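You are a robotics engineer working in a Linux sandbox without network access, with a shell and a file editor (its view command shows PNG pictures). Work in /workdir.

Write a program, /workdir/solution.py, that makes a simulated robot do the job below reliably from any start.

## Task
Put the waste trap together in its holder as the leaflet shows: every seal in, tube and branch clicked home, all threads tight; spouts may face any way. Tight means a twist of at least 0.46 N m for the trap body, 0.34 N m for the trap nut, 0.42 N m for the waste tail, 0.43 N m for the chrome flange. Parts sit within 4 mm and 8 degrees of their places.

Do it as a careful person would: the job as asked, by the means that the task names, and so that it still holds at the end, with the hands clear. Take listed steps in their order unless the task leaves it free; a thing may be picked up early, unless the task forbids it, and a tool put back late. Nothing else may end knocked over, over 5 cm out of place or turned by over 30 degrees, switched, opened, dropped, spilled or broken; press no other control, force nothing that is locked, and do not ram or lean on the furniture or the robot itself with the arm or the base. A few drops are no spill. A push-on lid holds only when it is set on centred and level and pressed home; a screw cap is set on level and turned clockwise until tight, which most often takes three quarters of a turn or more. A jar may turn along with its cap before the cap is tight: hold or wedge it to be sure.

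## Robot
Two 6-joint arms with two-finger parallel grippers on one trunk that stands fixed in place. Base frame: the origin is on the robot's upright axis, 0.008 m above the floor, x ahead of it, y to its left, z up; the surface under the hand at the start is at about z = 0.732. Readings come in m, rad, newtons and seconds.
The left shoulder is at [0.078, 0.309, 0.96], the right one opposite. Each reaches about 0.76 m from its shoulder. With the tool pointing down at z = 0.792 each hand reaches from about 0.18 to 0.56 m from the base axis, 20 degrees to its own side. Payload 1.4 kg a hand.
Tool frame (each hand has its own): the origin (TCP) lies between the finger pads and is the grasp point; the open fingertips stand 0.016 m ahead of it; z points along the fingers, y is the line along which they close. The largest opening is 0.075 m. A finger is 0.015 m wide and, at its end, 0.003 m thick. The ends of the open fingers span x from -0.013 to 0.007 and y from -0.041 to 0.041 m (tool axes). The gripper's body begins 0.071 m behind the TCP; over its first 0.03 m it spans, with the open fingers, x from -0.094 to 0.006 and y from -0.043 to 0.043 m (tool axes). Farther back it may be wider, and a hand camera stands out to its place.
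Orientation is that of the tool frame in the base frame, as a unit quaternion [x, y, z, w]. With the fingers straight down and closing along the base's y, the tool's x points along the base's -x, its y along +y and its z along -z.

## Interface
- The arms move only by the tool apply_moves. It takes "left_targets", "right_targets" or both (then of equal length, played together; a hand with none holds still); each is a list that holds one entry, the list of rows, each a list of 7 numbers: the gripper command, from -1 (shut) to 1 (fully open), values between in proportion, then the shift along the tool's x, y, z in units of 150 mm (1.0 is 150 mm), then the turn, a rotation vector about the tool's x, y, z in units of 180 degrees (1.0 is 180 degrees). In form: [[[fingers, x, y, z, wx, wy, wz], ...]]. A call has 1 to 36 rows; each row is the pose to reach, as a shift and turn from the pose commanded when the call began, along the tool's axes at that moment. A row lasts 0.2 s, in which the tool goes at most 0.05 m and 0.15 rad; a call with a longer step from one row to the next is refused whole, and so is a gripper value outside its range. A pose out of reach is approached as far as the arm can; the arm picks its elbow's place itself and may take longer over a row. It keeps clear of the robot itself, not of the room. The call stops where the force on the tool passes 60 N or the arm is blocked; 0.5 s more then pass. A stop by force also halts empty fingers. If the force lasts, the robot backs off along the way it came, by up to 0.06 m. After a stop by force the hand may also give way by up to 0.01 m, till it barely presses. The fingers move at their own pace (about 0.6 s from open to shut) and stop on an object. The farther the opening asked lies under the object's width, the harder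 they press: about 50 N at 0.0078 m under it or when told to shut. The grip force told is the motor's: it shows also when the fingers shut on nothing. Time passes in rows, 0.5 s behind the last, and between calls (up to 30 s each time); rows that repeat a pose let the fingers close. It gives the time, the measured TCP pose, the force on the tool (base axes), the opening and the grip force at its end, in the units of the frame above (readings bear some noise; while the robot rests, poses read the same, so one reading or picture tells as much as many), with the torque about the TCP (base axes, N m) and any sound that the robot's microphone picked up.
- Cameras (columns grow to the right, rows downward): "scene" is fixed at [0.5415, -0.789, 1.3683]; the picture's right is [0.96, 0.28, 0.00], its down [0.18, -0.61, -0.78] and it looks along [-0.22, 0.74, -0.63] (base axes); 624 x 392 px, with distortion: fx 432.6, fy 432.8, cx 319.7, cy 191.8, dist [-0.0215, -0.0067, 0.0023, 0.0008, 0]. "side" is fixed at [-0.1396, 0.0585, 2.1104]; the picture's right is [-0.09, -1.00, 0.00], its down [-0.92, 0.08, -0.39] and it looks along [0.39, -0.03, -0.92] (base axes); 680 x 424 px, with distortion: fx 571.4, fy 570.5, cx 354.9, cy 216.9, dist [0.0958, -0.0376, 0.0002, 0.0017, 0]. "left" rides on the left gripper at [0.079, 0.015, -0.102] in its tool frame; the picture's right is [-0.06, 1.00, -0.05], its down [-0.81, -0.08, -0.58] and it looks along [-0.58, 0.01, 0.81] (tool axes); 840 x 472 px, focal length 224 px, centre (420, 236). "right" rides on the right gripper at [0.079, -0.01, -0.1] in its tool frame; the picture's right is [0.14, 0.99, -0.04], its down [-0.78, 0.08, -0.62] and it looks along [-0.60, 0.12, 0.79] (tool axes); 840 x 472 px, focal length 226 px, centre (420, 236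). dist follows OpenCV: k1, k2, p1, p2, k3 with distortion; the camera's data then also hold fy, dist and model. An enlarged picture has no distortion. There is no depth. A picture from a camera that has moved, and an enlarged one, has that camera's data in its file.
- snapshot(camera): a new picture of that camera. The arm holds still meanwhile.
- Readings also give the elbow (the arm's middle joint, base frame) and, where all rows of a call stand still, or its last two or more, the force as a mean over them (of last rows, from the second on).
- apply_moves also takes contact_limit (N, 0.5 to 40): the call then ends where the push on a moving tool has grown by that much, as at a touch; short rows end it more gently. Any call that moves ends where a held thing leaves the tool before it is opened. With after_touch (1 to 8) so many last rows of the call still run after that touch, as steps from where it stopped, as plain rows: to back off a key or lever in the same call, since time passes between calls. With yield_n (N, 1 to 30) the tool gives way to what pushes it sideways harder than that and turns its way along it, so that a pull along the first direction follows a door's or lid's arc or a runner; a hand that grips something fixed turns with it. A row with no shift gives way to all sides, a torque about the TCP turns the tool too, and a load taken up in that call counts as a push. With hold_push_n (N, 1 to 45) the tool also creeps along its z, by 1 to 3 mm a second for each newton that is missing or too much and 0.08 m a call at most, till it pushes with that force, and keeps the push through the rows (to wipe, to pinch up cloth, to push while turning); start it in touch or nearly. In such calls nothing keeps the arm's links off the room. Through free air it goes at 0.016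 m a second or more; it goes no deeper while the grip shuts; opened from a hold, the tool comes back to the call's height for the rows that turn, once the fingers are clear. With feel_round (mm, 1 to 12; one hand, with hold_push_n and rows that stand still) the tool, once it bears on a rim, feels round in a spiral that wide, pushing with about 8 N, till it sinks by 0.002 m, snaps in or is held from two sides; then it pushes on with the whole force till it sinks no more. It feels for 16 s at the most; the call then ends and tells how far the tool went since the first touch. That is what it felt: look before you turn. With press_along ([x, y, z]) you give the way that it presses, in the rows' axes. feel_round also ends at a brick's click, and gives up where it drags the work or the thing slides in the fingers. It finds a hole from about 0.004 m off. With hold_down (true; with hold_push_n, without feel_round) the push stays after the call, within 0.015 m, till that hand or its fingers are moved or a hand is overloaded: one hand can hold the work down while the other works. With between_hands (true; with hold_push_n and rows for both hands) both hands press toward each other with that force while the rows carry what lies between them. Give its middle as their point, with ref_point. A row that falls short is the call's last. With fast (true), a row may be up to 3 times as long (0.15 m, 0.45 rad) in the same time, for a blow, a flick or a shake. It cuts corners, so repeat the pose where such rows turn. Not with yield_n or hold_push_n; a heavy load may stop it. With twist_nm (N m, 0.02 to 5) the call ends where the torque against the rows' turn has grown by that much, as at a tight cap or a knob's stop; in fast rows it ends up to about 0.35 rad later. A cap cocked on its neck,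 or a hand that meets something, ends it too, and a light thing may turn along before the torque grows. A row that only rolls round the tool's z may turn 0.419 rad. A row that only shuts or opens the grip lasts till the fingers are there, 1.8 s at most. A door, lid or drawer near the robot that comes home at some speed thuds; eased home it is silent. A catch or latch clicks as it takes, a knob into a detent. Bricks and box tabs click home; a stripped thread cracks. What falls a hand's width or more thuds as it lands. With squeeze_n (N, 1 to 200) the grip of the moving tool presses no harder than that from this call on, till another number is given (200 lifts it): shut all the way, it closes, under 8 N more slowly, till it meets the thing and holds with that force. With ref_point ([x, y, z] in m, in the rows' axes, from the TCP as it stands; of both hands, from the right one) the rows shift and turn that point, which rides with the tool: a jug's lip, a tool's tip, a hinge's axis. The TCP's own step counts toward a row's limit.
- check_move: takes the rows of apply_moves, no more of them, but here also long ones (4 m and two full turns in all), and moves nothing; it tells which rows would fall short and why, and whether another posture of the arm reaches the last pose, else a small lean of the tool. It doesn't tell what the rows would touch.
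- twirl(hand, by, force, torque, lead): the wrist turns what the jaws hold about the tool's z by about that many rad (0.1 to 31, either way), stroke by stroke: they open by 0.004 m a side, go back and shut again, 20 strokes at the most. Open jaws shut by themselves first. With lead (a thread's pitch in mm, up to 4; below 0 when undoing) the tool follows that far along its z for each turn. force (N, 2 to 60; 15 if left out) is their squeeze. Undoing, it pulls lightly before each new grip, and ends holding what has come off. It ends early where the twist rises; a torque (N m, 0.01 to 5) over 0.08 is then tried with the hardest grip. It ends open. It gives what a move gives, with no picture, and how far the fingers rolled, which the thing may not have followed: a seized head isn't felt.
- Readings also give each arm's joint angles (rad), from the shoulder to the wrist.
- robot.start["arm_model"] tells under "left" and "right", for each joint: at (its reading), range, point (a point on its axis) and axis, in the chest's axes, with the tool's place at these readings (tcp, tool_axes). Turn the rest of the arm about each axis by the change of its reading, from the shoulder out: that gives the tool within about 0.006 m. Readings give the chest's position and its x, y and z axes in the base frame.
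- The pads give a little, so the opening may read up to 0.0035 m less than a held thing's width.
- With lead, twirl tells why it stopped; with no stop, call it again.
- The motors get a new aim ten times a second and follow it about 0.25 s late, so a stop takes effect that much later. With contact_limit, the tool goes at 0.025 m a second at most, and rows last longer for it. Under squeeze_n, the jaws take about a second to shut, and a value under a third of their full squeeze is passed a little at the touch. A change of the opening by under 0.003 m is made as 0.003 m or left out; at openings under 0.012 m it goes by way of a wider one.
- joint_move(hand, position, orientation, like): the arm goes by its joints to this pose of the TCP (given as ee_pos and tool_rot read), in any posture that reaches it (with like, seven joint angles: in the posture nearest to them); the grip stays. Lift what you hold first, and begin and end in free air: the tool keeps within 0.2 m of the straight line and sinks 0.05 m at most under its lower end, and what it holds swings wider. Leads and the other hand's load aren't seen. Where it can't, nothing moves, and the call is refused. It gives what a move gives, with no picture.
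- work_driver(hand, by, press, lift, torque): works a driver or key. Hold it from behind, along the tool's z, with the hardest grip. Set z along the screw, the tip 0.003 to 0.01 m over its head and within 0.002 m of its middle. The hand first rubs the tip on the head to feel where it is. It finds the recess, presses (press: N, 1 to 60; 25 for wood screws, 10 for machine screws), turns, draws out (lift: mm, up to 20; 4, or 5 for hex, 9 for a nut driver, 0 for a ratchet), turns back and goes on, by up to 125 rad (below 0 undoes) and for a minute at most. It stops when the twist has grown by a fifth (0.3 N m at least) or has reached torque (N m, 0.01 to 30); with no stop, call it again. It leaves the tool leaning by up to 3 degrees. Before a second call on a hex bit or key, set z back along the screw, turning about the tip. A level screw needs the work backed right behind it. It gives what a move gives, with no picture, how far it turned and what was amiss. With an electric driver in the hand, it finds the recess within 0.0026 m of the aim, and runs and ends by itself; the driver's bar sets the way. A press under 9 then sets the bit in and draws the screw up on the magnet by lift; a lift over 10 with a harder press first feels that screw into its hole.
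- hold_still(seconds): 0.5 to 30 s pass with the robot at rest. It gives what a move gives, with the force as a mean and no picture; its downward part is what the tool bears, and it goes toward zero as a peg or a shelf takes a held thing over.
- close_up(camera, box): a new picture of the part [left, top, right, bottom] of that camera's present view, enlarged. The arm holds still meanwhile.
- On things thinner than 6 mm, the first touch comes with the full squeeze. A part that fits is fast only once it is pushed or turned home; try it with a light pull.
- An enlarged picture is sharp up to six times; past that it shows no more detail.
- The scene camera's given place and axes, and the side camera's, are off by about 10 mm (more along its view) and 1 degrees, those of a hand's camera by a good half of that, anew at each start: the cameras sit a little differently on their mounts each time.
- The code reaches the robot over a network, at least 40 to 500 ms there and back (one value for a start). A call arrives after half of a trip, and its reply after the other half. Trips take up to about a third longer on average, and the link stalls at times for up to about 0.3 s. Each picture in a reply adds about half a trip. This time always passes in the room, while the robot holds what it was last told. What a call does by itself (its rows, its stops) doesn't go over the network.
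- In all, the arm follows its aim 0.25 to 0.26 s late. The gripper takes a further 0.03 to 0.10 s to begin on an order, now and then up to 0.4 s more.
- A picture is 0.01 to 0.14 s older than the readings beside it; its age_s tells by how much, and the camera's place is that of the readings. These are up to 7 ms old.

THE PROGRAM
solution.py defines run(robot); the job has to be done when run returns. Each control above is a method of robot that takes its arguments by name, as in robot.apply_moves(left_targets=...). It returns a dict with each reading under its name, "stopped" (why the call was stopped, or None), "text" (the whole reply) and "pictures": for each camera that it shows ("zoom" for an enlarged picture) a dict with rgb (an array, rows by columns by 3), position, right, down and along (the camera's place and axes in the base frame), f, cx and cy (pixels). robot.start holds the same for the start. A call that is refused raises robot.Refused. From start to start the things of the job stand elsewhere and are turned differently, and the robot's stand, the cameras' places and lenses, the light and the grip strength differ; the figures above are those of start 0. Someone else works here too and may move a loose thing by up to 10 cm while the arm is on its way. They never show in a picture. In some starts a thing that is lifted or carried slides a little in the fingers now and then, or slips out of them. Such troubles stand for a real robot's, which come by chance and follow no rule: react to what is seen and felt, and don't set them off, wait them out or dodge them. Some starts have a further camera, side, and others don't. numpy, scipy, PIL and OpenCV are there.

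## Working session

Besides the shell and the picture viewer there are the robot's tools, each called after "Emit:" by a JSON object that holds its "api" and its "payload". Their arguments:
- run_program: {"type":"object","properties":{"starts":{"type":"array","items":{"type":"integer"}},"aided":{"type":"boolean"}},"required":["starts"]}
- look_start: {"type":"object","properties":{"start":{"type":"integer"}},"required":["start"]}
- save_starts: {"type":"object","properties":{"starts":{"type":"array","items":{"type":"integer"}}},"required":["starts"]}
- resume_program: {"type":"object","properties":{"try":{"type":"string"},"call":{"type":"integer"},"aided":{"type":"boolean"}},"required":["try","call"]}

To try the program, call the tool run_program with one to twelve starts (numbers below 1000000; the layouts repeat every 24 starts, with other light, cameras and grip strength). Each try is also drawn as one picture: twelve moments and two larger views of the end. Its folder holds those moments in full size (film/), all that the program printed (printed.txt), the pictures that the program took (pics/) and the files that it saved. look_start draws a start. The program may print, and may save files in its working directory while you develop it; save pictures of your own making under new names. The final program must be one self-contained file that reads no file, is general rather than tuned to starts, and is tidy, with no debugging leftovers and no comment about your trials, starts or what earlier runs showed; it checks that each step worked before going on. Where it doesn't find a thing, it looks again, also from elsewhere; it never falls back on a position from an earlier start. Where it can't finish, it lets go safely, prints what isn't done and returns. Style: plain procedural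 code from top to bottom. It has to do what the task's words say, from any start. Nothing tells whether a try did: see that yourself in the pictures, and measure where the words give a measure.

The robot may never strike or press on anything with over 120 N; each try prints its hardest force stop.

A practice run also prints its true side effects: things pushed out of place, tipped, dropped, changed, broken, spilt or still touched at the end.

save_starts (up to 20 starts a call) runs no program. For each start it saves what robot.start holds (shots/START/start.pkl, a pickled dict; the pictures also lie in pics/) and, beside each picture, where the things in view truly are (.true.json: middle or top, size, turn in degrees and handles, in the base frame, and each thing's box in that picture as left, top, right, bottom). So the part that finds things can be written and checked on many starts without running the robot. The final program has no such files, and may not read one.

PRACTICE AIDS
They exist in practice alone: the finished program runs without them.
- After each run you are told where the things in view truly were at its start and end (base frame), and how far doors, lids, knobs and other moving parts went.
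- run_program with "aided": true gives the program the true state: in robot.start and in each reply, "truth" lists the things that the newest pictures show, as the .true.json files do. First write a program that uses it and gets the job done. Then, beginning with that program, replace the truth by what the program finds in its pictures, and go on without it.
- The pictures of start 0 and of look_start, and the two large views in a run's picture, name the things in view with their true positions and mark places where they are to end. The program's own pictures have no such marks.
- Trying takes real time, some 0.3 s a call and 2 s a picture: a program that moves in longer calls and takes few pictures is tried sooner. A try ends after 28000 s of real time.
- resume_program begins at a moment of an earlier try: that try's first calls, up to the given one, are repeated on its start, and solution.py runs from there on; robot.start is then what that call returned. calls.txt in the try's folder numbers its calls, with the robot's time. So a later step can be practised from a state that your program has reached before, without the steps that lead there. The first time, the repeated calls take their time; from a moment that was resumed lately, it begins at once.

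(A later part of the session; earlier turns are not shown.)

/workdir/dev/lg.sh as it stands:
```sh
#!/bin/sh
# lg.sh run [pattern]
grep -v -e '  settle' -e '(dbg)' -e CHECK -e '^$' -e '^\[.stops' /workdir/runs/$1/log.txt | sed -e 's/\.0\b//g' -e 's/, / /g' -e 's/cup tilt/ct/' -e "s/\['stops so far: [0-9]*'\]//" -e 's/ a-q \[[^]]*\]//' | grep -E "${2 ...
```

```bash
cd /workdir && cat src/j_*.py
```

```text
# ---------------------------------------------------------------- picking up and putting down

def nearby(part):
    return [other for name, other in world["parts"].items()
            if name != part["name"] and np.linalg.norm(other["foot"] - part["foot"]) < 0.13]


def held_part(hand):
    position, axes = true_pose(hand)
    return moved(world[hand]["load"], position, turn_vector(axes), np.zeros(3))


def as_load(hand, part):
    position, axes = true_pose(hand)
    return moved(part, -position, turn_vector(axes.T), position)


def grips(hand, load):
    """Whether the fingers stand as far apart as the part is wide."""
    return max(load["width"] - 5 * MM, 1 * MM) < reading(hand, "finger_gap") < load["width"] + 2.5 * MM


def check_hold(hand):
    load = world[hand]["load"]
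    if load and world[hand]["gap"] == 0 and not grips(hand, load):
        if world["reply"]["stopped"] or reading(hand, "finger_gap") < 1.2 * MM:
            world["missing"].add(load["name"])
            let_go(hand, held_part(hand))
            raise RuntimeError(f"the {load['name']} slipped out of the fingers")


def shown_in(view, points, others):
    """Which points are in the picture and hidden neither by the hand nor by the other parts."""
    sight = points + np.arange(1, 90, 1.5)[:, None, None] * MM * unit(view["place"] - points)
    shown = in_picture(view, points) & ~behind_hand(view, points)
    for other in others:
        shown &= ~inside_part(other, sight).any(0)
    return shown


def colour_share(part, view, others=()):
    """The share of a part, as far as it is not hidden, that shows its colour in a view."""
    points = points_within(part)
    points = points[shown_in(view, points, others)]
    return float(np.mean(colour_match(part["name"], [view], points) > 0.03)) if len(points) > 8 else 0.0


def ring_outline(part, view, others):
    """Points on a ring's outline in a view, and their directions; the edges' normals point away from the ring."""
    corners, (first, second) = section(part["name"]), across_axes(part["axis"])
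    angles = np.arange(60)[:, None] * np.pi / 30
    out = np.cos(angles) * first + np.sin(angles) * second
    points, directions = part["foot"] + corners[:, :1, None] * out + corners[:, 1:, None] * part["axis"], np.cross(part["axis"], out)
    across = (project(view, points) * edge_normals(view, points.mean(0), directions)).sum(-1)
    points = np.r_[points[across.argmax(0), range(60)], points[across.argmin(0), range(60)]]
    shown = shown_in(view, points, [part, *others])
    return points[shown], np.r_[directions, -directions][shown]


def colour_steps(view, pixels, normals, reach):
    """For each point, how many pixels along its normal the ring's colour ends, and how clearly."""
    width = 8
    steps = np.arange(-np.ceil(2 * reach) - width, np.ceil(2 * reach) + width) / 2 + 0.25
    match = cv2.remap(view["match"], np.float32(pixels[:, None] + steps[:, None] * normals[:, None]), None, cv2.INTER_LINEAR)
    means = np.lib.stride_tricks.sliding_window_view(match, width, axis=1).mean(-1)
    clear, places = np.maximum(means[:, :-width] - means[:, width:], 0), steps[width - 1:-width] + 0.25
    best = (clear * np.exp(-0.4 * (places / reach) ** 2)).argmax(1)
    return places[best], clear[range(len(best)), best] ** 2


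def locate_ring(guesses, view, others):
    """Fit a ring to the outline of its colour, starting from each guess. Returns the best fit and the share of its outline found."""
    colours, found = cv2.GaussianBlur(view["rgb"], (0, 0), 0.8), []
    odds = (likeness(guesses[0]["name"], colours) / (likeness("paper", colours) + likeness("board", colours) + 0.11)) ** 2
    view["match"] = odds / (odds + 1)
    for part in guesses:
        for reaches in ((4, 2.5), (2.5, 1.5), (1, 0.6)):
            outline = ring_outline(part, view, others)
            part = moved(part, *fit_edges([(view, *outline)], middle_of(part), 4 * MM, 10 * DEG, reaches, colour_steps)[:2])
        (part,), edges = refine([part], [view], others, 1 * MM, 2 * DEG, reaches=(0.7, 0.5, 0.4))
        share = fit_edges([(view, *ring_outline(part, view, others))], middle_of(part), 1e-6, 1e-6, [0.7], colour_steps)[2]
        share *= len(outline[0]) / (len(outline[0]) + 15)
        found.append((share * (edges + 0.2), part, share))
    return max(found, key=lambda result: result[0])[1:]


def scattered(part, shift=3 * MM):
    """A part as it is, and a little shifted and tilted in many ways."""
    return [part] + [moved(part, shift * way, 8 * DEG * tilt) for way, tilt in np.random.default_rng(0).normal(size=(15, 2, 3))]


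def see_part(hand, name):
    """Measure a loose part from near by."""
    part, others = world["parts"][name], nearby(world["parts"][name])
    view, share = look(hand, box_around(part, 0.016)), 0.0
    if not (name in RINGS and over_trap(part)):
        for guess in [part] + [moved(part, 0, 14 * DEG * way) for way in heading(np.arange(8) * np.pi / 4)]:
            (seen,), edges = refine(measure([guess], view, others, 0.014, 0.014, 4 * DEG)[0], [view], others, tilt_spread=4 * DEG)
            part, share = (seen, edges) if edges > 1.15 * share else (part, share)
            if share > 0.55:
                break
    if name in RINGS and share < 0.55:
        part, share = max((part, share), locate_ring(scattered(part), view, others), key=lambda result: result[1])
    if share < 0.3 or (share < 0.65 and colour_share(part, view, others) < 0.5):
        world["missing"].add(name)
        raise RuntimeError(f"the {name} is not where it was")
    world["parts"][name] = part
    return part


def step_at_top(tube, view):
    """From 0 to 1, how dark a line runs between the tube's end face and its flank, as at a step but not at a chamfer."""
    top, axis = top_of(tube), tube["axis"]
    sideways = unit(np.cross(axis, view["place"] - top))
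    angles = np.arange(-66, 66, 1)[:, None, None] * DEG
    radii, depths = (np.interp(np.arange(33), [0, 8, 24, 32], knots)[:, None] * MM for knots in ([14.2, 15.1, 16, 16], [0, 0, 1.2, 3]))
    points = top + radii * (np.cos(angles) * np.cross(sideways, axis) + np.sin(angles) * sideways) - depths * axis
    shades = cv2.remap(np.float32(view["rgb"]).mean(-1), np.float32(project(view, points)), None, cv2.INTER_LINEAR)
    shades = shades.reshape(11, 12, 33).mean(1)
    brim = np.minimum(np.maximum.accumulate(shades, 1), np.maximum.accumulate(shades[:, ::-1], 1)[:, ::-1])
    return (brim - shades).max(1).mean() / (np.ptp(shades, axis=1).mean() + 10)


def orient_tube():
    """Look at the dip tube's ends from near by; the end with the step is its foot."""
    tube, steps = world["parts"]["dip tube"], [0.25, 0.25]
    for end in range(2):
        options = [(3.5, None, None)]
        for hand in HANDS:
            q, sight = viewpoints(hand, top_of(tube), 0.03)
            slant = np.arccos(-unit(sight) @ tube["axis"]) / DEG
            options += zip(((slant - 53) / 10) ** 2 + 200 * (np.linalg.norm(sight, axis=1) - 0.14) ** 2 + 3 * unit(sight)[:, 2], [hand] * len(q), q)
        _, hand, q = min(options, key=lambda option: option[0])
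        if hand:
            take_turn(hand)
            travel(hand, q, rest=2)
            tube = see_part(hand, "dip tube")
            view = look(hand, box_around(tube, 6 * MM)[8:])
            seen = measure([tube], view, nearby(tube), 3 * MM, 3 * MM, 4 * DEG)[0]
            steps[end] = step_at_top(refine(seen, [view], nearby(tube), tilt_spread=4 * DEG)[0][0], view)
        tube = world["parts"]["dip tube"] = turned_over(tube)
    log('#%d ENDS' % DBG['n'], r1(steps, 1, 2))
    if steps[0] > steps[1]:
        world["parts"]["dip tube"] = turned_over(tube)


def see_load(hand, view, others=()):
    """Measure where the held part sits in the fingers."""
    held = held_part(hand)
    if held["name"] in RINGS:
        held, share = locate_ring(scattered(held), view, others)
    else:
        (slid,), slid_share = measure([held], view, others, tilt_spread=4 * DEG)
        (held,), share = refine([held], [view], others, tilt_spread=4 * DEG)
        held, share = (slid, slid_share) if slid_share > share + 0.05 else (held, share)
    if held["name"] == "basin stopper":  # the grip squashes it, so its size does not tell how far off it is
        sight = unit(middle_of(held) - view["place"])
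        held = moved(held, ((middle_of(held_part(hand)) - middle_of(held)) @ sight) * sight)
    if share > 0.25:
        world[hand]["load"] = as_load(hand, held)


def pick(hand, load):
    """Take a loose part into the given hold, and lift it unless it is already started on the trap."""
    name = load["name"]
    take_turn(hand)
    for looked in range(4):
        cost, pose, spin = best_grasp(hand, load, world["parts"][name])
        if cost == np.inf:
            raise RuntimeError(f"the {name} cannot be gripped as planned")
        hover = joints_holding(hand, load, pose["foot"] + hover_height(pose) * UP, spin, pose["axis"])
        if looked == 3 or (looked and is_at(hand, hover, 16, 16) and np.abs(hover - true_joints(hand))[4:].max() < 18 * DEG):
            break
        travel(hand, hover, opening_for(name), rest=1)
        see_part(hand, name)
    off_bar = name in RINGS and not on_bar(pose)
    lowest = 2.5 * MM * (name not in RINGS) if is_lying(pose) else max(tips_under(load) - 0.5 * MM, 0) * off_bar
    path = [joints_holding(hand, load, pose["foot"] + (lowest + height) * UP, spin, pose["axis"])
            for height in (hover_height(pose) - 0.015, 0.008, 0.004, 0.002, 0)]
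    go(hand, path[:-1], speed=0.4)
    settle(hand, path[-1], 1.8, 0.8 if is_soft(name) else 1.5, 6)
    if is_at(hand, path[-1], 4, 2 if name in RINGS else 3.5):
        command(hand, [], grip=0)
    if world[hand]["gap"] or not grips(hand, load):
        world["missed"].append((hand, load["side"], load["lean"]))
        rise(hand, 0.03, grip=opening_for(name))
        raise RuntimeError(f"the grasp missed the {name}")
    axes = true_pose(hand)[1]
    world[hand]["load"] = dict(load, spout=world["parts"].pop(name)["spout"] @ axes,
                               foot=load["foot"] + (miss(hand, path[-1]) - lowest * UP) @ axes * [1, 0, 1])
    if not is_started(pose):
        go(hand, [path[1], hover], speed=0.5)
        see_load(hand, look(hand, box_around(held_part(hand), 0.012)))


def let_go(hand, part):
    world[hand]["load"], world["parts"][part["name"]] = None, part
    rise(hand, hover_height(part), grip=opening_for(part["name"]))


def free_spots(hand, name):
    """Places on the board with room for a part, the handiest first."""
    board = world["board"]
    spots = board["centre"] + np.reshape(np.mgrid[-0.13:0.11:0.02, -0.32:0.33:0.02, 0:1].T, (-1, 3)) @ board["axes"].T
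    room = room_distance(spots + 0.01 * UP, [name]) - (SPOUTS[name][2] if name in SPOUTS else radius_of(name))
    worth = np.minimum(room, 0.035) - 0.5 * np.maximum(beyond_board(spots) + 0.09, 0)
    for user in (hand, nearest_hand(world["parts"]["trap cup"]["foot"])):
        worth -= 0.8 * (np.linalg.norm((spots - shoulder(user))[:, :2], axis=1) - 0.45) ** 2
    chosen = []
    for index in np.argsort(-worth):
        if room[index] > 0.008 and all(np.linalg.norm(spots[index] - spot) > 0.035 for spot in chosen):
            chosen.append(spots[index])
    return chosen[:10]


def best_place(hand, load):
    """Cost, pose and spin of the best way to stand a held part on the board, or else to lay it with its top toward the arm."""
    name, options = load["name"], [(np.inf, None, 0.0)]
    spots = free_spots(hand, name)
    for lying, angle in [(False, 0)] + [(True, angle) for angle in (0, 40, -40, 80, -80, 130, -130, 180)]:
        extra = 8 * lying + abs(angle) / 15
        for rank, spot in enumerate(spots if min(option[0] for option in options) > extra else []):
            axis = turn(angle * DEG * UP) @ unit((shoulder(hand) - spot) * [1, 1, 0]) if lying else UP
            pose = solid(name, spot + lying * (radius_of(name) * UP - height_of(name) / 2 * axis), axis)
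            cost, spin = best_spin(hand, load, pose, 0.03, carried=True)
            options.append((cost + extra + 0.05 * rank, pose, spin))
    return min(options, key=lambda option: option[0])


def put_down(hand):
    """Stand the held part on a free spot of the board, or lay it there."""
    cost, pose, spin = best_place(hand, world[hand]["load"])
    if cost == np.inf:
        raise RuntimeError(f"there is no place to put the {world[hand]['load']['name']} down")

    def at(height):
        return joints_holding(hand, world[hand]["load"], pose["foot"] + height * MM * UP, spin, pose["axis"])

    travel(hand, at(30))
    see_load(hand, look(hand, box_around(held_part(hand), 0.012)))
    for height in range(8, -21, -4):
        go(hand, [at(height + 3), at(height + 1), at(height)], speed=0.3)
        if (held_part(hand)["foot"] - pose["foot"])[2] > (height + 4) * MM and reading(hand, "ft_force")[2] > 1:
            break
    go(hand, [true_joints(hand)])
    part = held_part(hand)
    let_go(hand, dict(pose, foot=part["foot"], spout=part["spout"]))


def plan_relay(part):
    """The cheapest way to bring a part to a handier place, standing if that can be: cost, hand and hold."""
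    loads, best = ways_to_hold(part["name"], LEANS), (np.inf, None, None)
    if part["name"] == "dip tube" and part["axis"][2] < 0.7:
        loads += [moved(load, 0.035 * load["axis"]) for load in loads if abs(load["lean"]) > 80 * DEG]
    if part["spout"].any() and all(best_grasp(hand, load, part)[0] > 12 for hand in HANDS for load in loads):
        loads += [by_spout(load) for load in loads]
    grasps = [(best_grasp(hand, load, part)[0] + 2 * max(abs(load["lean"]) / DEG - 45, 0) / 45, hand, load) for hand in HANDS for load in loads]
    for cost, hand, load in sorted(grasps, key=lambda grasp: grasp[0]):
        if cost < best[0]:
            best = min(best, (cost + best_place(hand, load)[0], hand, load), key=lambda option: option[0])
    return best


def fetch(name):
    """Take a part into a hold in which it can be fitted, if need be by way of a handier place. Returns the hand."""
    for _ in range(5):
        if name == "blue washer" and (len(world["missed"]) > 1 or not on_bar(world["parts"][name])):
            world["washer on bar"] = False
        cost, hand, load = plan_fitting(world["parts"][name])
        direct = cost < 4.5 or is_started(world["parts"][name])
        if not direct:
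            relay = plan_relay(world["parts"][name])
            direct = cost < relay[0] + 2
            cost, hand, load = (cost, hand, load) if direct else relay
        if cost == np.inf:
            raise RuntimeError(f"the {name} is out of reach")
        pick(hand, load)
        if direct and not (is_soft(name) and tips_under(world[hand]["load"]) > 5 * MM):
            return hand
        put_down(hand)
    raise RuntimeError(f"the {name} did not come into a useful hold")
```

```bash
cd /workdir && cat src/k_*.py src/z_*.py
```

```text
# ---------------------------------------------------------------- the growing trap

def stack():
    return [world["parts"][name] for name in world["fitted"]]


def stack_axis():
    return world["parts"]["trap cup"]["axis"]


def rim_for(name):
    """The middle of the rim over or into which a part goes."""
    return top_of(world["parts"][SEATS[name][0]])


def seated(name, short=0.0):
    """A part as it stands when it is home, or short of that."""
    return solid(name, rim_for(name) + (short - SEATS[name][1] * MM) * stack_axis(), stack_axis())


def upper_stack():
    top = max(box_around(part, 0)[:, 2].max() for part in stack())
    return [part for part in stack() if middle_of(part)[2] > top - 0.085]


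def see_stack(view, others=()):
    """Measure where the trap stands for the hand that looks, and how it leans in its holder."""
    upper = upper_stack()
    top, pivot = upper[-1], middle_of(upper[-1])
    righted = [moved(part, 0, 0.5 * np.cross(stack_axis(), UP), pivot) for part in upper]
    found, share = measure(righted, view, others, 12 * MM, 10 * MM, 1 * DEG)
    world["unseen"] = 0 if share > 0.25 else world["unseen"] + 1
    if world["unseen"] > 2:
        raise RuntimeError("the trap does not stand where it did")
    if share > 0.25:
        for part in stack():
            world["parts"][part["name"]] = moved(part, middle_of(found[-1]) - pivot, np.cross(top["axis"], found[-1]["axis"]), pivot)


def look_at_joint(hand, part):
    return look(hand, np.r_[box_around(part, 0.01), box_around(solid("trap cup", rim_for(part["name"]) - 0.055 * UP), 0.01)])


def off_rim(part):
    """How many millimetres a part's mouth is beside the trap's axis, and how many over its rim."""
    offset = (part["foot"] + MOUTHS.get(part["name"], 0) * part["axis"] - rim_for(part["name"])) / MM
    return np.linalg.norm(np.cross(offset, stack_axis())), offset @ stack_axis()


def askew(part):
    return np.arccos(np.clip(part["axis"] @ stack_axis(), -1, 1))


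def is_started(part):
    """Whether a rigid part is past its rim."""
    aside, height = off_rim(part)
    return not is_soft(part["name"]) and aside < 8 and height < -3.5 and askew(part) < 10 * DEG


def see_joint(hand):
    """Measure the held part and the trap in one picture."""
    view = look_at_joint(hand, held_part(hand))
    see_load(hand, view, upper_stack())
    see_stack(view, [held_part(hand)])


def facing_spin(hand):
    """The spin at which the tool points at the trap the way the arm does."""
    return np.arctan2(*(world["parts"]["trap cup"]["foot"] - shoulder(hand))[1::-1])


def spin_of(hand):
    closing = true_pose(hand)[1][:, 1]
    return facing_spin(hand) + (np.arctan2(-closing[0], closing[1]) - facing_spin(hand) + np.pi) % (2 * np.pi) - np.pi


def spin_range(hand, load):
    """The spins between which a hand can turn a part on its seat."""
    spins = facing_spin(hand) + np.arange(-90, 91, 5) * DEG
    q = joints_holding(hand, load, seated(load["name"], 3 * MM)["foot"], spins)
    free = (joint_room(q) > 0.16) & (q[:, 2] > 0.75) & (clearance(hand, q, FULL_GAP, None, [load["name"], *world["fitted"]]) > 6 * MM)
    runs, count = ndimage.label(free)
    spins = spins[runs == 1 + np.bincount(runs)[1:].argmax()] if count else spins[18:19]
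    return spins[0], spins[-1]


def fitting_spin(hand, load, spare=0.0):
    """Cost and spin of the best way to hold a part from over the trap down to its seat, with some reach to spare."""
    name, turns = load["name"], np.arange(-60, 61, 6) * DEG
    feet = np.linspace(seated(name)["foot"], rim_for(name) + 0.04 * UP, 3)[:, None]
    q = joints_holding(hand, load, feet, facing_spin(hand) + turns)
    stretched = joints_holding(hand, load, feet + spare * heading(facing_spin(hand)), facing_spin(hand) + turns)
    cost = np.where(joint_room(stretched) > 0, strain(hand, q, opening_for(name), None, (name, *world["fitted"])), np.inf).max(0)
    best = (np.minimum(cost, 1000) + 4 * turns ** 2).argmin()
    return cost[best] + 4 * turns[best] ** 2, facing_spin(hand) + turns[best]


def plan_fitting(part):
    """The best way to carry a part from where it stands onto the trap: cost beyond that of the best hold, hand and hold."""
    name, options, least = part["name"], [(np.inf, None, None)], 100.0
    for hand in HANDS:
        for load in ways_to_hold(name, LEANS[(LEANS >= 0) & (LEANS <= 60)]) if part["axis"][2] > 0.7 else []:
            cost = fitting_spin(hand, load, 8 * MM)[0] + (load["lean"] / (30 * DEG) - 0.5) ** 2
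            if name in (*CLICKS, "basin stopper"):
                cost += max(load["lean"] / DEG - 30, 0) / 4
            if name in TIGHT and cost < np.inf:
                cost += (50 * DEG / (np.ptp(spin_range(hand, load)) + 0.01)) ** 2
            least = min(least, cost)
            options.append((cost + best_grasp(hand, load, part)[0] if cost < np.inf else cost, hand, load))
    cost, hand, load = min(options, key=lambda option: option[0])
    return cost - least, hand, load


def over_rim(hand, spin, low, offset, height, tilt=0.0):
    """Joint angles that hold the load's mouth over the rim, tilted down to the side low and shifted that way, in mm."""
    load = world[hand]["load"]
    axis = unit(stack_axis() + np.tan(tilt) * low)
    mouth = rim_for(load["name"]) + MM * (offset * low + height * stack_axis())
    return joints_holding(hand, load, mouth - MOUTHS.get(load["name"], 0) * axis, spin, axis)


def line_up(hand, goal, sideways=1.5, upward=3.0):
    """Bring the load to a goal over the trap, looking until the picture agrees. False if it stays far off."""
    for _ in range(3):
        settle(hand, goal(), 0.8 * sideways, 0.8 * upward)
        see_joint(hand)
        if is_at(hand, goal(), sideways, upward):
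            break
    return is_at(hand, goal(), 6, 9)


# ---------------------------------------------------------------- setting a part on

def press_down(hand, depth, hardest):
    """Lower the load to a depth (mm) under the rim, twisting a little and pressing harder while it sticks."""
    spin, height, push = spin_of(hand), off_rim(held_part(hand))[1], 0.0
    for step in range(20):
        if height < 1.5 - depth or push > hardest or clicked():
            break
        aim = max(height - 7, -depth - 1)
        go(hand, [over_rim(hand, spin + 3 * DEG * (-1) ** step, UP, 0, (height + aim) / 2), over_rim(hand, spin, UP, 0, aim)], push)
        height = off_rim(held_part(hand))[1]
        log('    press aim %.1f at %.1f aside %.1f push %.1f' % (aim, height, off_rim(held_part(hand))[0], push), r1(reading(hand, 'ft_force')), rel(world[hand]['load']['name']))
        push = max(0.0, push + 0.27 * (height - aim))
    if push > 2:
        go(hand, [over_rim(hand, spin, UP, 0, height)] * 2, [push / 2, 0])


def set_on(hand):
    """Start the held part on its rim: tilted, with one edge first, then drawn home and righted.

    A seal that still hangs on the rim is first pressed over it with the level part.
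    """
    name = world[hand]["load"]["name"]
    spin = fitting_spin(hand, world[hand]["load"])[1]
    side, skirt = -1 if name in GOES_INSIDE else 1, MOUTHS.get(name, 0) / MM
    on_seal = is_soft(world["fitted"][-1]) and name not in GOES_INSIDE

    def at(offset, height, tilt=1.0):
        return over_rim(hand, spin, -heading(spin), side * offset, height, tilt * min(3.7 / BORES[name], 13 * DEG))

    travel(hand, at(0, 30, 0) if on_seal else at(3.5, 28 + skirt), rest=1)
    see_joint(hand)
    if skirt:
        go(hand, [at(3.5, height + skirt) for height in (18, 13, 11, 10)], speed=0.5)
        line_up(hand, lambda: at(3.5, 10 + skirt), 2.5, 5)
    for attempt in range(4 if on_seal else 6):
        if on_seal and attempt < (3 if name in RINGS else 1):
            go(hand, [at(0, height, 0) for height in (18, 13, 11, 10)], speed=0.5)
            if not line_up(hand, lambda: at(0, 10, 0), 1.2):
                continue
            settle(hand, at(0, 4 - min(attempt, 1), 0), 1.0, 2.5, 3)
        else:
            go(hand, [at(3.5, height) for height in (16, 11, 9, 8)], speed=0.5)
            if not line_up(hand, lambda: at(3.5, 8)):
                continue
            settle(hand, at(3.5, -0.5), 1.5, 1.3)
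            pull = 3 + attempt / 2
            go(hand, [at(1.5, -1.5), at(-1, -2), at(-pull, -2.5), at(-pull, -2.5)])
            go(hand, [at(-pull, -4 - step / 2, 1 - step / 7) for step in range(8)] + [at(-1, -8, 0), at(0, -9, 0)])
        press_down(hand, 6, 8 if on_seal else 3)
        see_load(hand, look_at_joint(hand, held_part(hand)), upper_stack())
        log('#%d started?' % DBG['n'], attempt, r1(off_rim(held_part(hand))), 'askew %.0f' % (askew(held_part(hand)) / DEG), rel(name), rel(world['fitted'][-1]))
        if is_started(held_part(hand)):
            return
        go(hand, [at(0, 4, 0), at(0, 16, 0)], speed=0.5)
    if on_seal:
        world["missing"].add(world["fitted"][-1])
    rise(hand, 0.02 + skirt * MM)
    raise RuntimeError(f"the {name} would not start on the {SEATS[name][0]}")


def hook_seal(hand):
    """Hook a seal that is held by its wall over the far side of the rim, and draw it against the neck.

    The fingers stay above the rim; when they open, the seal drops round the neck.
    """
    load = world[hand]["load"]
    name, spin = load["name"], fitting_spin(hand, load)[1]
    low = load["side"] * heading(spin + np.pi / 2)
    near, far = max(tips_under(load) / MM, 1) + 2.5, -min(4, SEATS[name][1] - 0.5)

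    def at(offset, height):
        return over_rim(hand, spin, low, offset, height + (near + far) / 2, (near - far) / (2 * BORES[name]))

    travel(hand, at(2.5, 26), rest=1)
    see_joint(hand)
    for _ in range(4):
        go(hand, [at(2.5, height) for height in (15, 11, 9, 8)], speed=0.5)
        line_up(hand, lambda: at(2.5, 7), 1.3, 2.5)
        line_up(hand, lambda: at(2.5, 0), 1.5, 1.3)
        go(hand, [at(offset, 0) for offset in (1, -0.5, -2, -2)])
        see_joint(hand)
        if is_at(hand, at(-0.7, 0), 1.6, 2.2):
            break
        go(hand, [at(1, 0), at(1, 4)])


def overhang(seal):
    """How far a seal's inner edge is in from its place where it is still over the rim, and in which direction from the axis."""
    name, (first, second), angles = seal["name"], across_axes(seal["axis"]), np.arange(36)[:, None] * 10 * DEG
    edge = seal["foot"] - rim_for(name) + BORES[name] * MM * (np.cos(angles) * first + np.sin(angles) * second)
    inward = np.where(edge[:, 2] > -1 * MM, BORES[name] * MM - np.hypot(edge[:, 0], edge[:, 1]), -1)
    return inward.max(), unit(edge[inward.argmax()] * [1, 1, 0])


def nudge_seal(hand, seal):
    """Draw the side of a seal that hangs on the rim off it, from inside, with shut fingers."""
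    rim, way, (position, axes) = rim_for(seal["name"]), overhang(seal)[1], true_pose(hand)
    outline = finger_edges(hand, true_joints(hand), 0)[0] - position
    tips = outline[outline[:, 2] < outline[:, 2].min() + max(box_around(seal, 0)[:, 2].max() - rim[2] - 2 * MM, 3 * MM)]
    inside = np.r_[(middle_of(seal) + 0.018 * seal["axis"] - (tips.max(0) + tips.min(0)) / 2)[:2], rim[2] + 1.8 * MM - tips[:, 2].min()]
    stroke = ((BORES[seal["name"]] + 1) * MM - ((inside + tips - rim) @ way).max()) * way

    def at(share, height):
        return joints_for(hand, inside + share * stroke + height * MM * UP, axes)

    go(hand, [at(0, height) for height in (25, 12, 7, 5, 4)], grip=0, speed=0.5)
    for share in (0, 0.5, 1):
        settle(hand, at(share, 0), 1.0, 1.2)
    go(hand, [at(0.5, 1), at(0, 3), at(0, 25)], speed=0.4)
    go(hand, [joints_for(hand, position, axes)], gap=FULL_GAP, rest=2)


def locate_on_trap(name, view):
    """The likeliest pose of a part between its rim and its seat, and a score for it."""
    guesses = [seated(name, short) for short in np.arange(0, SEATS[name][1] + 4, 6) * MM]
    if name in RINGS:
        for tilt, aside, depth in ((15 * DEG, 0.1, 5), (35 * DEG, 0.3, 7), (83 * DEG, 0.85, 17)):
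            hanging = seated(name, (SEATS[name][1] - depth) * MM)
            guesses += [moved(hanging, aside * radius_of(name) * low, tilt * np.cross(UP, low)) for low in heading(np.arange(12) * 30 * DEG)]
        return locate_ring(guesses, view, upper_stack())
    found = [measure([guess], view, upper_stack(), 5 * MM, 3 * MM, 3 * DEG) for guess in guesses]
    return max(((part, share * colour_share(part, view, upper_stack())) for (part,), share in found), key=lambda result: result[1])


def see_on_trap(hand, name):
    """Look for a part on the trap; false if it is not there."""
    view = look_at_joint(hand, seated(name, SEATS[name][1] * MM))
    see_stack(view, [] if name in RINGS else [seated(name)])
    part, score = locate_on_trap(name, view)
    log('#%d on trap' % DBG['n'], name, r1(off_rim(part)), round(askew(part) / DEG), round(float(score), 2), 'oh %.1f' % (overhang(part)[0] / MM), rel(name))
    world["parts"][name] = part if score > 0.25 else seated(name)
    (world["missing"].discard if score > 0.25 else world["missing"].add)(name)
    return score > 0.25


def sits_well(part):
    """Whether a part is in its place; a ring or the collar need only be on its neck, for the next part takes it along."""
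    name, (aside, height) = part["name"], off_rim(part)
    if is_soft(name):
        return aside < 5 and height < 3 and askew(part) < 25 * DEG and overhang(part)[0] < (2.2 + 0.4 * part.get("nudges", 0)) * MM
    if name in (*RINGS, "overflow collar"):
        return aside < 5 and height < -5
    return aside < 4 and abs((part["foot"] - seated(name)["foot"]) @ stack_axis()) < 2 * MM and askew(part) < 7 * DEG


def is_on_trap(hand, name):
    """Look for a part on the trap, and centre it there if it is a seal."""
    for nudges in range(5):
        if not see_on_trap(hand, name):
            return False
        part = world["parts"][name] = dict(world["parts"][name], nudges=nudges)
        if not is_soft(name) or sits_well(part) or askew(part) > 55 * DEG or nudges == 4:
            return True
        nudge_seal(hand, part)


# ---------------------------------------------------------------- clicks and threads

def press_home(hand, push):
    """Press once on the held part, with a push that rises and falls without a pause."""
    q = over_rim(hand, spin_of(hand), UP, 0, off_rim(held_part(hand))[1])
    pushes = np.r_[np.linspace(0, push - 3, int(push / 5))[1:], push - 1.5, push, push * np.array([0.75, 0.5, 0.3, 0.12, 0])]
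    stopped = go(hand, [q] * len(pushes), pushes)
    log('#%d pressed' % DBG['n'], push, r1(off_rim(held_part(hand))), r1(reading(hand, 'ft_force')), rel(world[hand]['load']['name']))
    if stopped:
        renew_command(hand)


def click_home(hand):
    """Press the held part until it clicks. A dip tube that does not is upside down, and is taken out again."""
    name, spin, height = world[hand]["load"]["name"], spin_of(hand), off_rim(held_part(hand))[1]
    for push in (20, 34, 46, 54, 60):
        press_home(hand, push)
        if clicked():
            return
    if name == "dip tube":
        go(hand, [over_rim(hand, spin, UP, 0, out) for out in np.linspace(height, 25, 12)])
        put_down(hand)
        world["parts"][name] = turned_over(world["parts"][name])
    raise RuntimeError(f"the {name} did not click")


def twist_on(hand, centre):
    """The torque with which the hand twists something clockwise about an upright axis."""
    return float((reading(hand, "ft_torque") + np.cross(true_pose(hand)[0] - centre, reading(hand, "ft_force")))[2])


def screw_home(hand):
    """Turn the held part clockwise, stroke by stroke, until it is tight. Returns how far it was turned."""
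    name = world[hand]["load"]["name"]
    hold = as_held(name, world[hand]["load"]["lean"])
    first, last = spin_range(hand, hold)
    wanted, turned = TIGHT[name] + 0.35, 0.0

    def arc(end, step):
        spins = np.linspace(spin_of(hand), end, 2 + int(abs(end - spin_of(hand)) / (step * DEG)))[1:]
        return joints_holding(hand, world[hand]["load"], seated(name, THREAD_LENGTH * max(1 - turned / THREAD_TURN, 0))["foot"], spins)

    def regrip(end):
        world[hand]["load"] = hold
        path = arc(end, 7)
        go(hand, path, grip=opening_for(name))
        settle(hand, path[-1], 2.5, 2.5, 6)

    while turned < 2.5 * THREAD_TURN:
        start, path = spin_of(hand), arc(first, 7 if turned + spin_of(hand) - first < 0.75 * THREAD_TURN else 4.5)
        push = 4 if turned < 1.2 * THREAD_TURN else 9
        stopped = go(hand, [*path, path[-1]], [push] * len(path) + [0], grip=0, twist_nm=0.3)
        turned += max(start - spin_of(hand), 20 * DEG)
        log('  stroke %d..%d turned %d twist %.2f' % (start / DEG, spin_of(hand) / DEG, turned / DEG, twist_on(hand, rim_for(name))), r1(reading(hand, 'ft_force')), r1(reading(hand, 'finger_gap'), 1e3), 'STOP' if stopped else '', rel(name), yaws())
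        if stopped or twist_on(hand, rim_for(name)) > 0.4:
            regrip(min(last, (first + last) / 2 + 20 * DEG))
            command(hand, [], grip=0)
            start, twist = spin_of(hand), 0.0
            for _ in range(12):
                go(hand, arc(spin_of(hand) - 3.5 * DEG, 2), 4, twist)
                twist = max(twist_on(hand, rim_for(name)), 0)
                log('    proof %.1f %.2f' % (spin_of(hand) / DEG, twist), r1(reading(hand, 'ft_force')), rel(name), yaws())
                if twist > wanted or spin_of(hand) < first:
                    break
            go(hand, [*arc(spin_of(hand), 2)] * 2, [2, 0], [twist / 2, 0])
            turned += max(start - spin_of(hand), 0)
            if twist > wanted:
                return turned
        regrip(last)
    command(hand, [], grip=0)
    raise RuntimeError(f"the {name} does not get tight")


# ---------------------------------------------------------------- the job

def attach(hand, attempt):
    """Fit the held part to the trap, let go of it and check that it sits in its place."""
    name, world["heard"] = world[hand]["load"]["name"], ""
    if is_soft(name):
        hook_seal(hand)
    else:
        if not is_started(held_part(hand)):
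            set_on(hand)
        short = THREAD_LENGTH if name in TIGHT else max(tips_under(world[hand]["load"]) + 1.5 * MM, 0)
        press_down(hand, SEATS[name][1] - (MOUTHS.get(name, 0) + short) / MM, 10)
        world["parts"].update({below: seated(below) for below in world["fitted"][1:]})
    if name in CLICKS and not clicked():
        click_home(hand)
    if name == "basin stopper":
        press_home(hand, min(44 + 8 * attempt, 60))
    felt_home = name in CLICKS or (name in TIGHT and screw_home(hand) > 0.8 * THREAD_TURN)
    let_go(hand, seated(name))
    if not felt_home and not (is_on_trap(hand, name) and sits_well(world["parts"][name])):
        raise RuntimeError(f"the {name} does not sit in its place")


def free_hands():
    """Let go safely of whatever is held."""
    for hand in (hand for hand in HANDS if world[hand]["load"]):
        if is_started(held_part(hand)):
            let_go(hand, held_part(hand))
        else:
            put_down(hand)


def fit(name):
    """Find, fetch and attach a part, trying again after a mishap."""
    patience, world["missed"] = world["reply"]["time_s"] + 600, []
    for attempt in range(8):
        if world["fitted"][-1] in world["missing"]:
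            fit(world["fitted"].pop())
        try:
            free_hands()
            lost = name in world["missing"] or name not in world["parts"]
            if lost:
                search(name)
            if name == "dip tube" and (lost or attempt == 0):
                orient_tube()
            if name in (*TIGHT, *CLICKS) or not sits_well(world["parts"][name]):
                attach(fetch(name), attempt)
            if not is_soft(name):
                world["parts"][name] = seated(name)
            world["fitted"].append(name)
            return
        except (RuntimeError, world["robot"].Refused) as trouble:
            print(f"Mishap: {trouble}.")
        if world["reply"]["time_s"] > patience:
            break
    raise RuntimeError(f"the {name} could not be fitted")


def run(robot):
    wake(robot)
    try:
        survey()
        for name in SEATS:
            fit(name)
        print("The trap is put together.")
    except (RuntimeError, robot.Refused) as trouble:
        print(f"Stopped: {trouble}. Not done: {', '.join(name for name in SEATS if name not in world['fitted'])}.")
    if "parts" in world:
        try:
            free_hands()
            for hand in HANDS:
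                park(hand)
        except (RuntimeError, robot.Refused) as trouble:
            print(f"The hands are not clear: {trouble}.")
```

```bash
cd /workdir && cat dev/dbg.py dev/e12.py dev/e13.py dev/e14.py dev/ld.py
```

```text
import pickle, time, os
np.set_printoptions(precision=4, suppress=True, linewidth=170)
DBG = dict(n=0, truth={}, log=None, img=0)
def log(*a):
    if DBG['log'] is None: DBG['log'] = open('log.txt', 'w')
    print(*a, file=DBG['log'], flush=True)
def truth_of(reply): return {t['name']: t for t in reply.get('truth', [])}
def r1(v, k=1, d=1): return np.round(np.asarray(v) * k, d).tolist()
def rep(hand, tag=''):
    r = world['reply']; q = read_joints(hand); p = true_pose(hand)[0]
    if 'trap cup' in world.get('parts', {}): p = p - world['parts']['trap cup']['foot']
    log('#%d' % DBG['n'], tag, hand[0], 'p', r1(p, 1e3), 'a-q', r1(world[hand]['aim'] - q, 1 / DEG), 'F', r[hand + '_ft_force'], 'Tz', r[hand + '_ft_torque'][2], 'g', r1(r[hand + '_finger_gap'], 1e3), r[hand + '_gripper_force'], r.get('sound') or r.get('sounds') or '', (r['stopped'] or '')[:90])
def slim(): return {k: v for k, v in world.items() if k not in ('robot', 'reply', 'filled', 'within')}
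def pack(v, q=None):
    v = {k: x for k, x in v.items() if k not in ('tensor', 'maps', 'cache', 'match')}
    v['rgb'] = cv2.imencode('.png', v['rgb'])[1] if q is None else cv2.imencode('.jpg', v['rgb'], [cv2.IMWRITE_JPEG_QUALITY, q, cv2.IMWRITE_JPEG_SAMPLING_FACTOR, cv2.IMWRITE_JPEG_SAMPLING_FACTOR_444])[1]
    return v
def checkpoint(tag):
    pickle.dump((DBG['n'], slim()), open('ck%d.pkl' % DBG['n'], 'wb')); log('CHECKPOINT', DBG['n'], tag)
def restore(robot, path):
    DBG['n'], w = pickle.load(open(path, 'rb')); world.clear(); world.update(w); world.update(robot=robot, reply=robot.start); world.setdefault('missing', set()); world.setdefault('missed', []); world.setdefault('unseen', 0)
_call = call
def call(control, **a):
    DBG['calls'] = DBG.get('calls', 0) + 1; assert DBG['calls'] < DBG.get('max', 400)
    r = _call(control, **a); DBG['n'] += 1; DBG['truth'].update(truth_of(r))
    for l in r.get('text', '').split('\n'):
        if control not in ('close_up', 'snapshot') and l and not l.startswith(('left', 'right', 'chest', 'time_s', 'stops so far')): log('#%d TEXT' % DBG['n'], l[:DBG.get('w', 90)])
    return r
_measure = measure
def measure(parts, view, others=(), *a, **k):
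    out, share = _measure(parts, view, others, *a, **k); os.makedirs('m', exist_ok=True); DBG['img'] += 1
    pickle.dump(dict(view=pack(view, 93), before=parts, after=out, others=others, share=share, truth=dict(DBG['truth']), args=(a, k)), open('m/%03d_%d.pkl' % (DBG['n'], DBG['img']), 'wb'))
    if DBG.get('verbose', 1): log('  measure', DBG['n'], parts[-1]['name'], 'moved', r1(middle_of(out[-1]) - middle_of(parts[-1]), 1e3), 'tilt', r1(out[-1]['axis'][:2], 1 / DEG), 'share %.2f' % share)
    return out, share
def rel(name):
    T = DBG['truth']
    if name not in T or name not in SEATS or 'trap cup' not in T or SEATS[name][0] not in T: return ''
    base = SEATS[name][0]
    return 'T %s t%s ct%s' % (r1(tpos(name)[0] - tpos(base)[0] - height_of(base) / MM * UP, 1, 0), T[name]['tilt'], T[base]['tilt'])
_settle = settle
def settle(hand, q, *a, **k):
    n = DBG['n']; F = turn(-q[0] * UP); e0 = miss(hand, q); r = _settle(hand, q, *a, **k); log('  settle', DBG['n'] - n, r1(F @ e0, -1e3), r1(F @ miss(hand, q), -1e3)); return r
def sounds():
    return [l[:120] for l in world['reply']['text'].split('\n') if not l.startswith(('left', 'right', 'chest', 'time_s', 'stopped'))] or ''
def dbg_look(hand, name, tag):
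    rep(hand, tag); part = held_part(hand) if world[hand]['load'] else seated(name); measure([part], look_at_joint(hand, part), upper_stack(), 2 * MM, 2 * MM); log('   ', rel(name), 'cup tilt', DBG['truth']['trap cup']['tilt'])
_see_joint = see_joint
def see_joint(hand):
    _see_joint(hand); n = world[hand]['load']['name']; h = held_part(hand); o = h['foot'] + MOUTHS.get(n, 0) * h['axis'] - rim_for(n)
    log('#%d joint' % DBG['n'], r1(o, 1e3), round(askew(h) / DEG), 'F', r1(reading(hand, 'ft_force'), 1, 0), 'ax', r1(stack_axis()[:2], 1 / DEG), rel(n))
_locate_ring = locate_ring
def locate_ring(guesses, view, others, *a, **k):
    part = guesses[0]; out, share = _locate_ring(guesses, view, others, *a, **k); os.makedirs('m', exist_ok=True); DBG['img'] += 1
    pickle.dump(dict(view=pack(view, 93), before=[part], after=[out], others=others, share=share, truth=dict(DBG['truth']), ring=rim_for(part['name'])), open('m/%03d_%d.pkl' % (DBG['n'], DBG['img']), 'wb'))
    return out, share
def yaws(): return 'yaws %s' % [DBG['truth'].get(n, {}).get('yaw') for n in ('trap cup', 'hose branch') if n in world['fitted']]
_pick = pick
def pick(hand, load):
    log('#%d PICK' % DBG['n'], load['name'], hand, 'lean %d' % round(load['lean'] / DEG), load['side'], 't %d' % world['reply']['time_s']); _pick(hand, load); l = world[hand]['load']
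    log('#%d picked' % DBG['n'], 'gap', r1(reading(hand, 'finger_gap'), 1e3), 'off', r1(middle_of(l) - middle_of(load), 1e3), r1(l['axis'] - load['axis'], 1 / DEG))
def tpos(name):
    T = DBG['truth']; t = T[name]; c = np.array(t['centre'], float)
    if name in SPOUTS: c = c - heading(t['yaw'] * DEG) * (t['size'][0] - t['size'][1]) / 2
    return (c - height_of(name) / 2 * UP - T['trap cup']['centre'] + 0.026 * UP) / MM, t['tilt']
_print = print
def print(*a, **k):
    if 'file' in k: _print(*a, **k)
    else: log('#%d ERR' % DBG['n'], *a)
_fit = fit
def fit(name):
    try: _fit(name)
    finally: log('RESULT', name, rel(name), 'seat', SEATS[name][1], 't %d' % world['reply']['time_s'], time.strftime('%H:%M:%S'))
    checkpoint(name)
def dbg_joint(hand):
    keep = dict(world['parts']), world[hand]['load']; log('   (dbg)'); see_joint(hand); world['parts'], world[hand]['load'] = keep
def dbg_views(views):
    pickle.dump(([pack(v, 93) for v in views], slim(), dict(DBG['truth'])), open('views%d.pkl' % DBG['n'], 'wb'))
def begin(robot):
    s = int(os.getcwd().split('start')[-1]); wake(robot); DBG['truth'].update(truth_of(robot.start)); f = '/workdir/dev/sv/%d.pkl' % s
    if os.path.exists(f):
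        w = pickle.load(open(f, 'rb'))[1]; world.update({k: w[k] for k in ('board', 'parts', 'bars')})
        for h in HANDS: world[h]['fit'] = w[h]['fit']; go(h, [park_joints(h)], gap=.05)
    else:
        survey(); pickle.dump((0, slim()), open('sv.pkl', 'wb'))
    log('BEGIN', time.strftime('%H:%M:%S')); return s
if 'run' in globals():
    _run = run
    def run(robot):
        import traceback
        try: _run(robot)
        except Exception: log('CRASH', traceback.format_exc()); _print('CRASH')
        log('FINAL', {n.split()[0 if n in RINGS else -1]: rel(n) for n in SEATS if n in world['fitted']})
_survey = survey
def survey():
    s = int(os.getcwd().split('start')[-1]); f = '/workdir/dev/sv/%d.pkl' % s
    DBG.update(max=1100, verbose=0, w=200); DBG['truth'].update(truth_of(world['reply']))
    if os.path.exists(f):
        w = pickle.load(open(f, 'rb'))[1]; world.update({k: w[k] for k in ('board', 'parts', 'bars')})
        for h in HANDS: world[h]['fit'] = w[h]['fit']; go(h, [park_joints(h)], gap=.05)
    else:
        views = _survey(); pickle.dump((0, slim()), open('sv.pkl', 'wb')); dbg_views(views)
        T = DBG['truth']; log('SURVEY', {n: (round(float(np.linalg.norm((middle_of(p) - T[n]['centre'])[:2])) * 1e3), round(float(p['score']), 2)) for n, p in world['parts'].items() if n in T}, 'lacking', [n for n in SECTIONS if n not in world['parts']])
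    log('BEGIN', time.strftime('%H:%M:%S')); checkpoint('survey')
START = int(os.getcwd().split('start')[-1]) if 'start' in os.getcwd() else -1
_hook_seal = hook_seal
def hook_seal(hand):
    _hook_seal(hand); load = world[hand]['load']; n = load['name']
    if (START, n) in [(5, 'black cup seal'), (3, 'red pipe seal'), (3, 'black cup seal'), (5, 'red pipe seal')] and n not in DBG:
        DBG[n] = 1; rise(hand, 0.007); p, A = true_pose(hand); d = A[:, 1] * load['side'] * 5 * MM if START == 5 else np.cross(A[:, 1], UP) * 5 * MM
        settle(hand, joints_for(hand, p + d, A)); settle(hand, joints_for(hand, p + d - 0.005 * UP, A)); log('TEST off-centre')
_orient_tube = orient_tube
def orient_tube():
    _orient_tube()
    if START == 2 and 'flip' not in DBG:
        DBG['flip'] = 1; world['parts']['dip tube'] = turned_over(world['parts']['dip tube']); log('TEST flip')
def run(robot):
    import traceback
    try:
        restore(robot, '/workdir/runs/033_start17/ck141.pkl'); DBG.update(max=120, verbose=0, w=300); hand, name = 'right', 'dip tube'
        world['heard'] = ''; del world['parts'][name]; world[hand].update(load=as_held(name, 30 * DEG), gap=0); renew_command(hand); renew_command('left')
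        q0 = true_joints(hand); out = heading(q0[0]); F = turn(-q0[0] * UP)
        def show(tag, aim=None):
            q = read_joints(hand); aim = world[hand]['aim'] if aim is None else aim
            log(tag, 'F', r1(F @ reading(hand, 'ft_force')), 'Ty', r1(F @ reading(hand, 'ft_torque'), 1, 2)[1], 'lead', r1((aim - q)[1:4], 1, 3), 'moved', r1((q - r0)[1:4], 1, 3), 'tcp %.3f' % np.linalg.norm(arm_at(hand, aim)[0] - arm_at(hand, q)[0]), rel(name))
        r0 = read_joints(hand)
        for ahead in (0, 0.12, 0.2):
            for push in (12, 24, 32, 38, 42, 46, 50, 54, 58, 62):
                aim = r0 + push * (jacobian(hand, q0).T @ (ahead * out - UP)) / JOINT_STIFFNESS
                stop = command(hand, [aim], rest=1); show('ff %.2f %d' % (ahead, push), aim)
                if stop: break
            if stop: renew_command(hand)
            command(hand, [r0])
        for pre, back in ((0, 0.0), (0, 0.8), (28, 0.8)):
            command(hand, [r0 + pre * (jacobian(hand, q0).T @ -UP) / JOINT_STIFFNESS])
            for k in range(2):
                frame = arm_at(hand, world[hand]['aim'])[1]
                call('apply_moves', right_targets=[[[-1, 0, 0, 0, 0, 0, 0]] * 20], hold_push_n=45, press_along=(unit(-UP - back * out) @ frame).tolist(), hold_down=True)
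                show('hold pre %d back %.1f' % (pre, back))
            renew_command(hand); command(hand, [r0]); show('rest')
    except Exception: log('CRASH', traceback.format_exc())
import glob,pickle,sys,os
for _f in sorted(glob.glob('/workdir/src/[a-y]_*.py')): exec(compile(open(_f).read(),_f,'exec'))
np.set_printoptions(precision=3,suppress=True,linewidth=200)
def load(run,name='data.pkl'):
    d=pickle.load(open(f'/workdir/runs/{run}/{name}','rb')); world.clear(); world.update(d['world']); return d
def mont(out,ims,cols,sc=1,labels=None):
    ims=[cv2.resize(i,None,fx=sc,fy=sc,interpolation=cv2.INTER_AREA) for i in ims]
    H=max(i.shape[0] for i in ims);W=max(i.shape[1] for i in ims)
    g=np.zeros((-(-len(ims)//cols)*H,cols*W,3),np.uint8)
    for k,i in enumerate(ims):
        y,x=k//cols*H,k%cols*W; g[y:y+i.shape[0],x:x+i.shape[1]]=i
        cv2.putText(g,str(labels[k] if labels else k),(x+3,y+14),0,.45,(255,0,255),1)
    cv2.imwrite(out,g[:,:,::-1])
def draw(view,parts,others=(),im=None,col=(255,0,0),rad=1):
    im=view['rgb'].copy() if im is None else im
    P,_=group_edges(parts,view,others)
    for u in project(view,P): cv2.circle(im,(int(round(u[0]*16)),int(round(u[1]*16))),rad*16 if rad else 6,col,-1,cv2.LINE_AA,4)
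    return im
def tsolid(t):
    c=np.array([*t['centre'][:2],t['foot_top_z'][0]])
    if t['name'] in('trap body','hose branch','overflow collar'): c=c-heading(t['yaw']*DEG)*(t['size'][0]-t['size'][1])/2
    return solid(t['name'],c)
def unpack(v):
    if v['rgb'].ndim<3: v['rgb']=cv2.imdecode(v['rgb'],1)
    return v
sys.path.insert(0,'/workdir/dev'); import truth as TR, time
def survey_data(s):
    d=load(f'008_start{s}'); f=pickle.load(open(f'/workdir/runs/008_start{s}/fit.pkl','rb'))
    for h in HANDS: world[h]['fit']=f[h]
    T=TR.truth(s); T.update(d['truth'])
    return [locate_camera(unpack(v)) for v in d['views']],T
def rigid(A,B,scale=False):
    a,b=A.mean(0),B.mean(0); U,S,Vt=np.linalg.svd((B-b).T@(A-a)); D=np.eye(len(a)); D[-1,-1]=np.linalg.det(U@Vt); R=U@D@Vt
    k=(S*np.diag(D)).sum()/((A-a)**2).sum() if scale else 1
    return k*R,b-k*R@a
def top_map(views,parts,area=None):
    area=world['board']['area'] if area is None else area; z=board_height()+.014
    w=view_weights(views,area,z)**2; w/=w.sum(0)+1e-6; im=np.uint8(sum(a[...,None]*from_above(v,v['rgb'],area,z) for v,a in zip(views,w)))
    u=lambda p:tuple(int(x) for x in np.round((p[:2]-area[0])/CELL)[::-1])
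    for p in parts:
        if abs(p['axis'][2])>.7: cv2.circle(im,u(p['foot']),int(radius_of(p['name'])/CELL)+2,(255,0,255),1)
        else: cv2.line(im,u(p['foot']),u(p['foot']+p['axis']*height_of(p['name'])),(255,0,0),2)
        if p['spout'].any(): cv2.line(im,u(p['foot']),u(p['foot']+.05*p['spout']),(255,0,0),2)
        if 'bar' in p: cv2.line(im,u(p['foot']-.035*p['bar']),u(p['foot']+.035*p['bar']),(255,0,0),1)
        cv2.putText(im,p['name'].split()[0 if p['name'] in RINGS else -1][:4]+'%.0f'%(100*p.get('score',0)),u(middle_of(p)+[.045,-.035,0]),0,.5,(255,255,0),1)
    return im
def found(s):
    world.clear(); world.update(pickle.load(open(f'/workdir/runs/008_start{s}/world.pkl','rb')))
    world['bars']=[p for p in world['parts'].values() if p['name'] in RINGS]
    for h in HANDS: world[h]['load']=None
```

```bash
cd /workdir && ls runs/041_start44 | head -30; sh dev/lg.sh 041_start44 . 170 | tail -40; cat runs/041_start44/printed.txt | tail -30
```

```text
calls.txt
ck130.pkl
ck218.pkl
ck277.pkl
ck297.pkl
ck344.pkl
ck392.pkl
ck419.pkl
ck442.pkl
ck495.pkl
ck539.pkl
ck63.pkl
film
film.png
log.txt
m
pics
printed.txt
solution.py
sv.pkl
views138.pkl
views577.pkl
views63.pkl
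#508 picked gap 15.3 off [2.1 -0.7 2.8] [-1.5 -3.1 1.7]
#516 PICK overflow collar left lean 35 0 t 1071
#524 picked gap 49.1 off [1.1 -0.4 0.9] [0.5 0.5 -0.4]
#526 joint [-4 1.5 26.7] 11 F [1 -1 -0] ax [1.3 0.3] T [-7 2 28] t11 ct0
#529 joint [-3.4 1 6.7] 10 F [0 0 -0] ax [1.3 0.3] T [-6 2 8] t11 ct0
#535 started? 0 [0.6 -6.6] askew 1 T [-1 -0 -6] t1 ct0 T [1 0 -12] t0 ct0
    press aim -13.6 at -16.5 aside 2 push 0 [1.2 -0.3 0] T [-1 -0 -16] t1 ct0
    press aim -23.5 at -25 aside 1.3 push 0 [0.7 0.1 2.1] T [0 1 -24] t0 ct0
#539 on trap overflow collar [1 -24.7] 0 0.84 oh -1000 T [0 -0 -24] t0 ct0
RESULT overflow collar T [0 -0 -24] t0 ct0 seat 23.7 t 1112 00:58:30
#539 PICK orange sink seal left lean 52 1 t 1112
#551 picked gap 5 off [0.5 -0.7 1.5] [-0.8 -0.7 1.1]
#552 TEXT heard: thud
#553 joint [1.9 3 25.8] 10 F [3 -1 1] ax [1.3 0.3] T [24 -8 24] t10 ct13
#556 joint [0.2 2.2 7.4] 9 F [0 1 1] ax [1.3 0.3] T [23 -9 5] t9 ct13
#561 ERR Mishap: the trap does not stand where it did.
#568 PICK orange sink seal left lean -30 -1 t 1158
#570 ERR Mishap: the orange sink seal is not where it was.
  guesses [([430 -51 736] [0 0 1] 1.16) ([433 -53 742] [0 0 1] 1.14) ([435 -53 750] [0 0 1] 0.53) ([289 -170 732] [0 0 1] 0.04)]
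#577 PICK orange sink seal left lean 35 -1 t 1190
#590 picked gap 5.2 off [0.6 0.3 1.9] [0.5 -0.7 -0.3]
#592 ERR Mishap: the trap does not stand where it did.
#601 PICK orange sink seal left lean 35 1 t 1235
#613 picked gap 5.8 off [-1.2 -0.7 1.7] [-1 -0.9 0.7]
#615 ERR Mishap: the trap does not stand where it did.
#624 PICK orange sink seal left lean 35 1 t 1270
#636 picked gap 5 off [-0.6 -0.9 2.3] [0.1 -0.7 -0]
#638 ERR Mishap: the trap does not stand where it did.
#647 PICK orange sink seal left lean 35 1 t 1305
#659 picked gap 5 off [0.6 -1 1.8] [-1.3 -0.6 0.9]
#661 ERR Mishap: the trap does not stand where it did.
#670 PICK orange sink seal left lean 35 1 t 1341
#682 picked gap 5 off [-0.8 -1.2 1.4] [-0.8 -0.8 0.6]
#684 ERR Mishap: the trap does not stand where it did.
#693 PICK orange sink seal left lean 35 1 t 1376
#705 picked gap 5 off [-0.1 -0.6 1.5] [-0 -0.8 0]
#707 ERR Mishap: the trap does not stand where it did.
RESULT orange sink seal T [33 -49 28] t9 ct0 seat 3.7 t 1395 01:10:16
#707 ERR Stopped: the orange sink seal could not be fitted. Not done: orange sink seal chrome flange basin stopper.
FINAL {'black': 'T [0 0 -16] t0 ct0' 'body': 'T [-0 -0 -13] t0 ct0' 'tube': 'T [0 0 -27] t0 ct0' 'red': 'T [0 0 -43] t0 ct0' 'yellow': 'T [0 0 -38] t0 ct0' 'nut': 'T [0 0
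```

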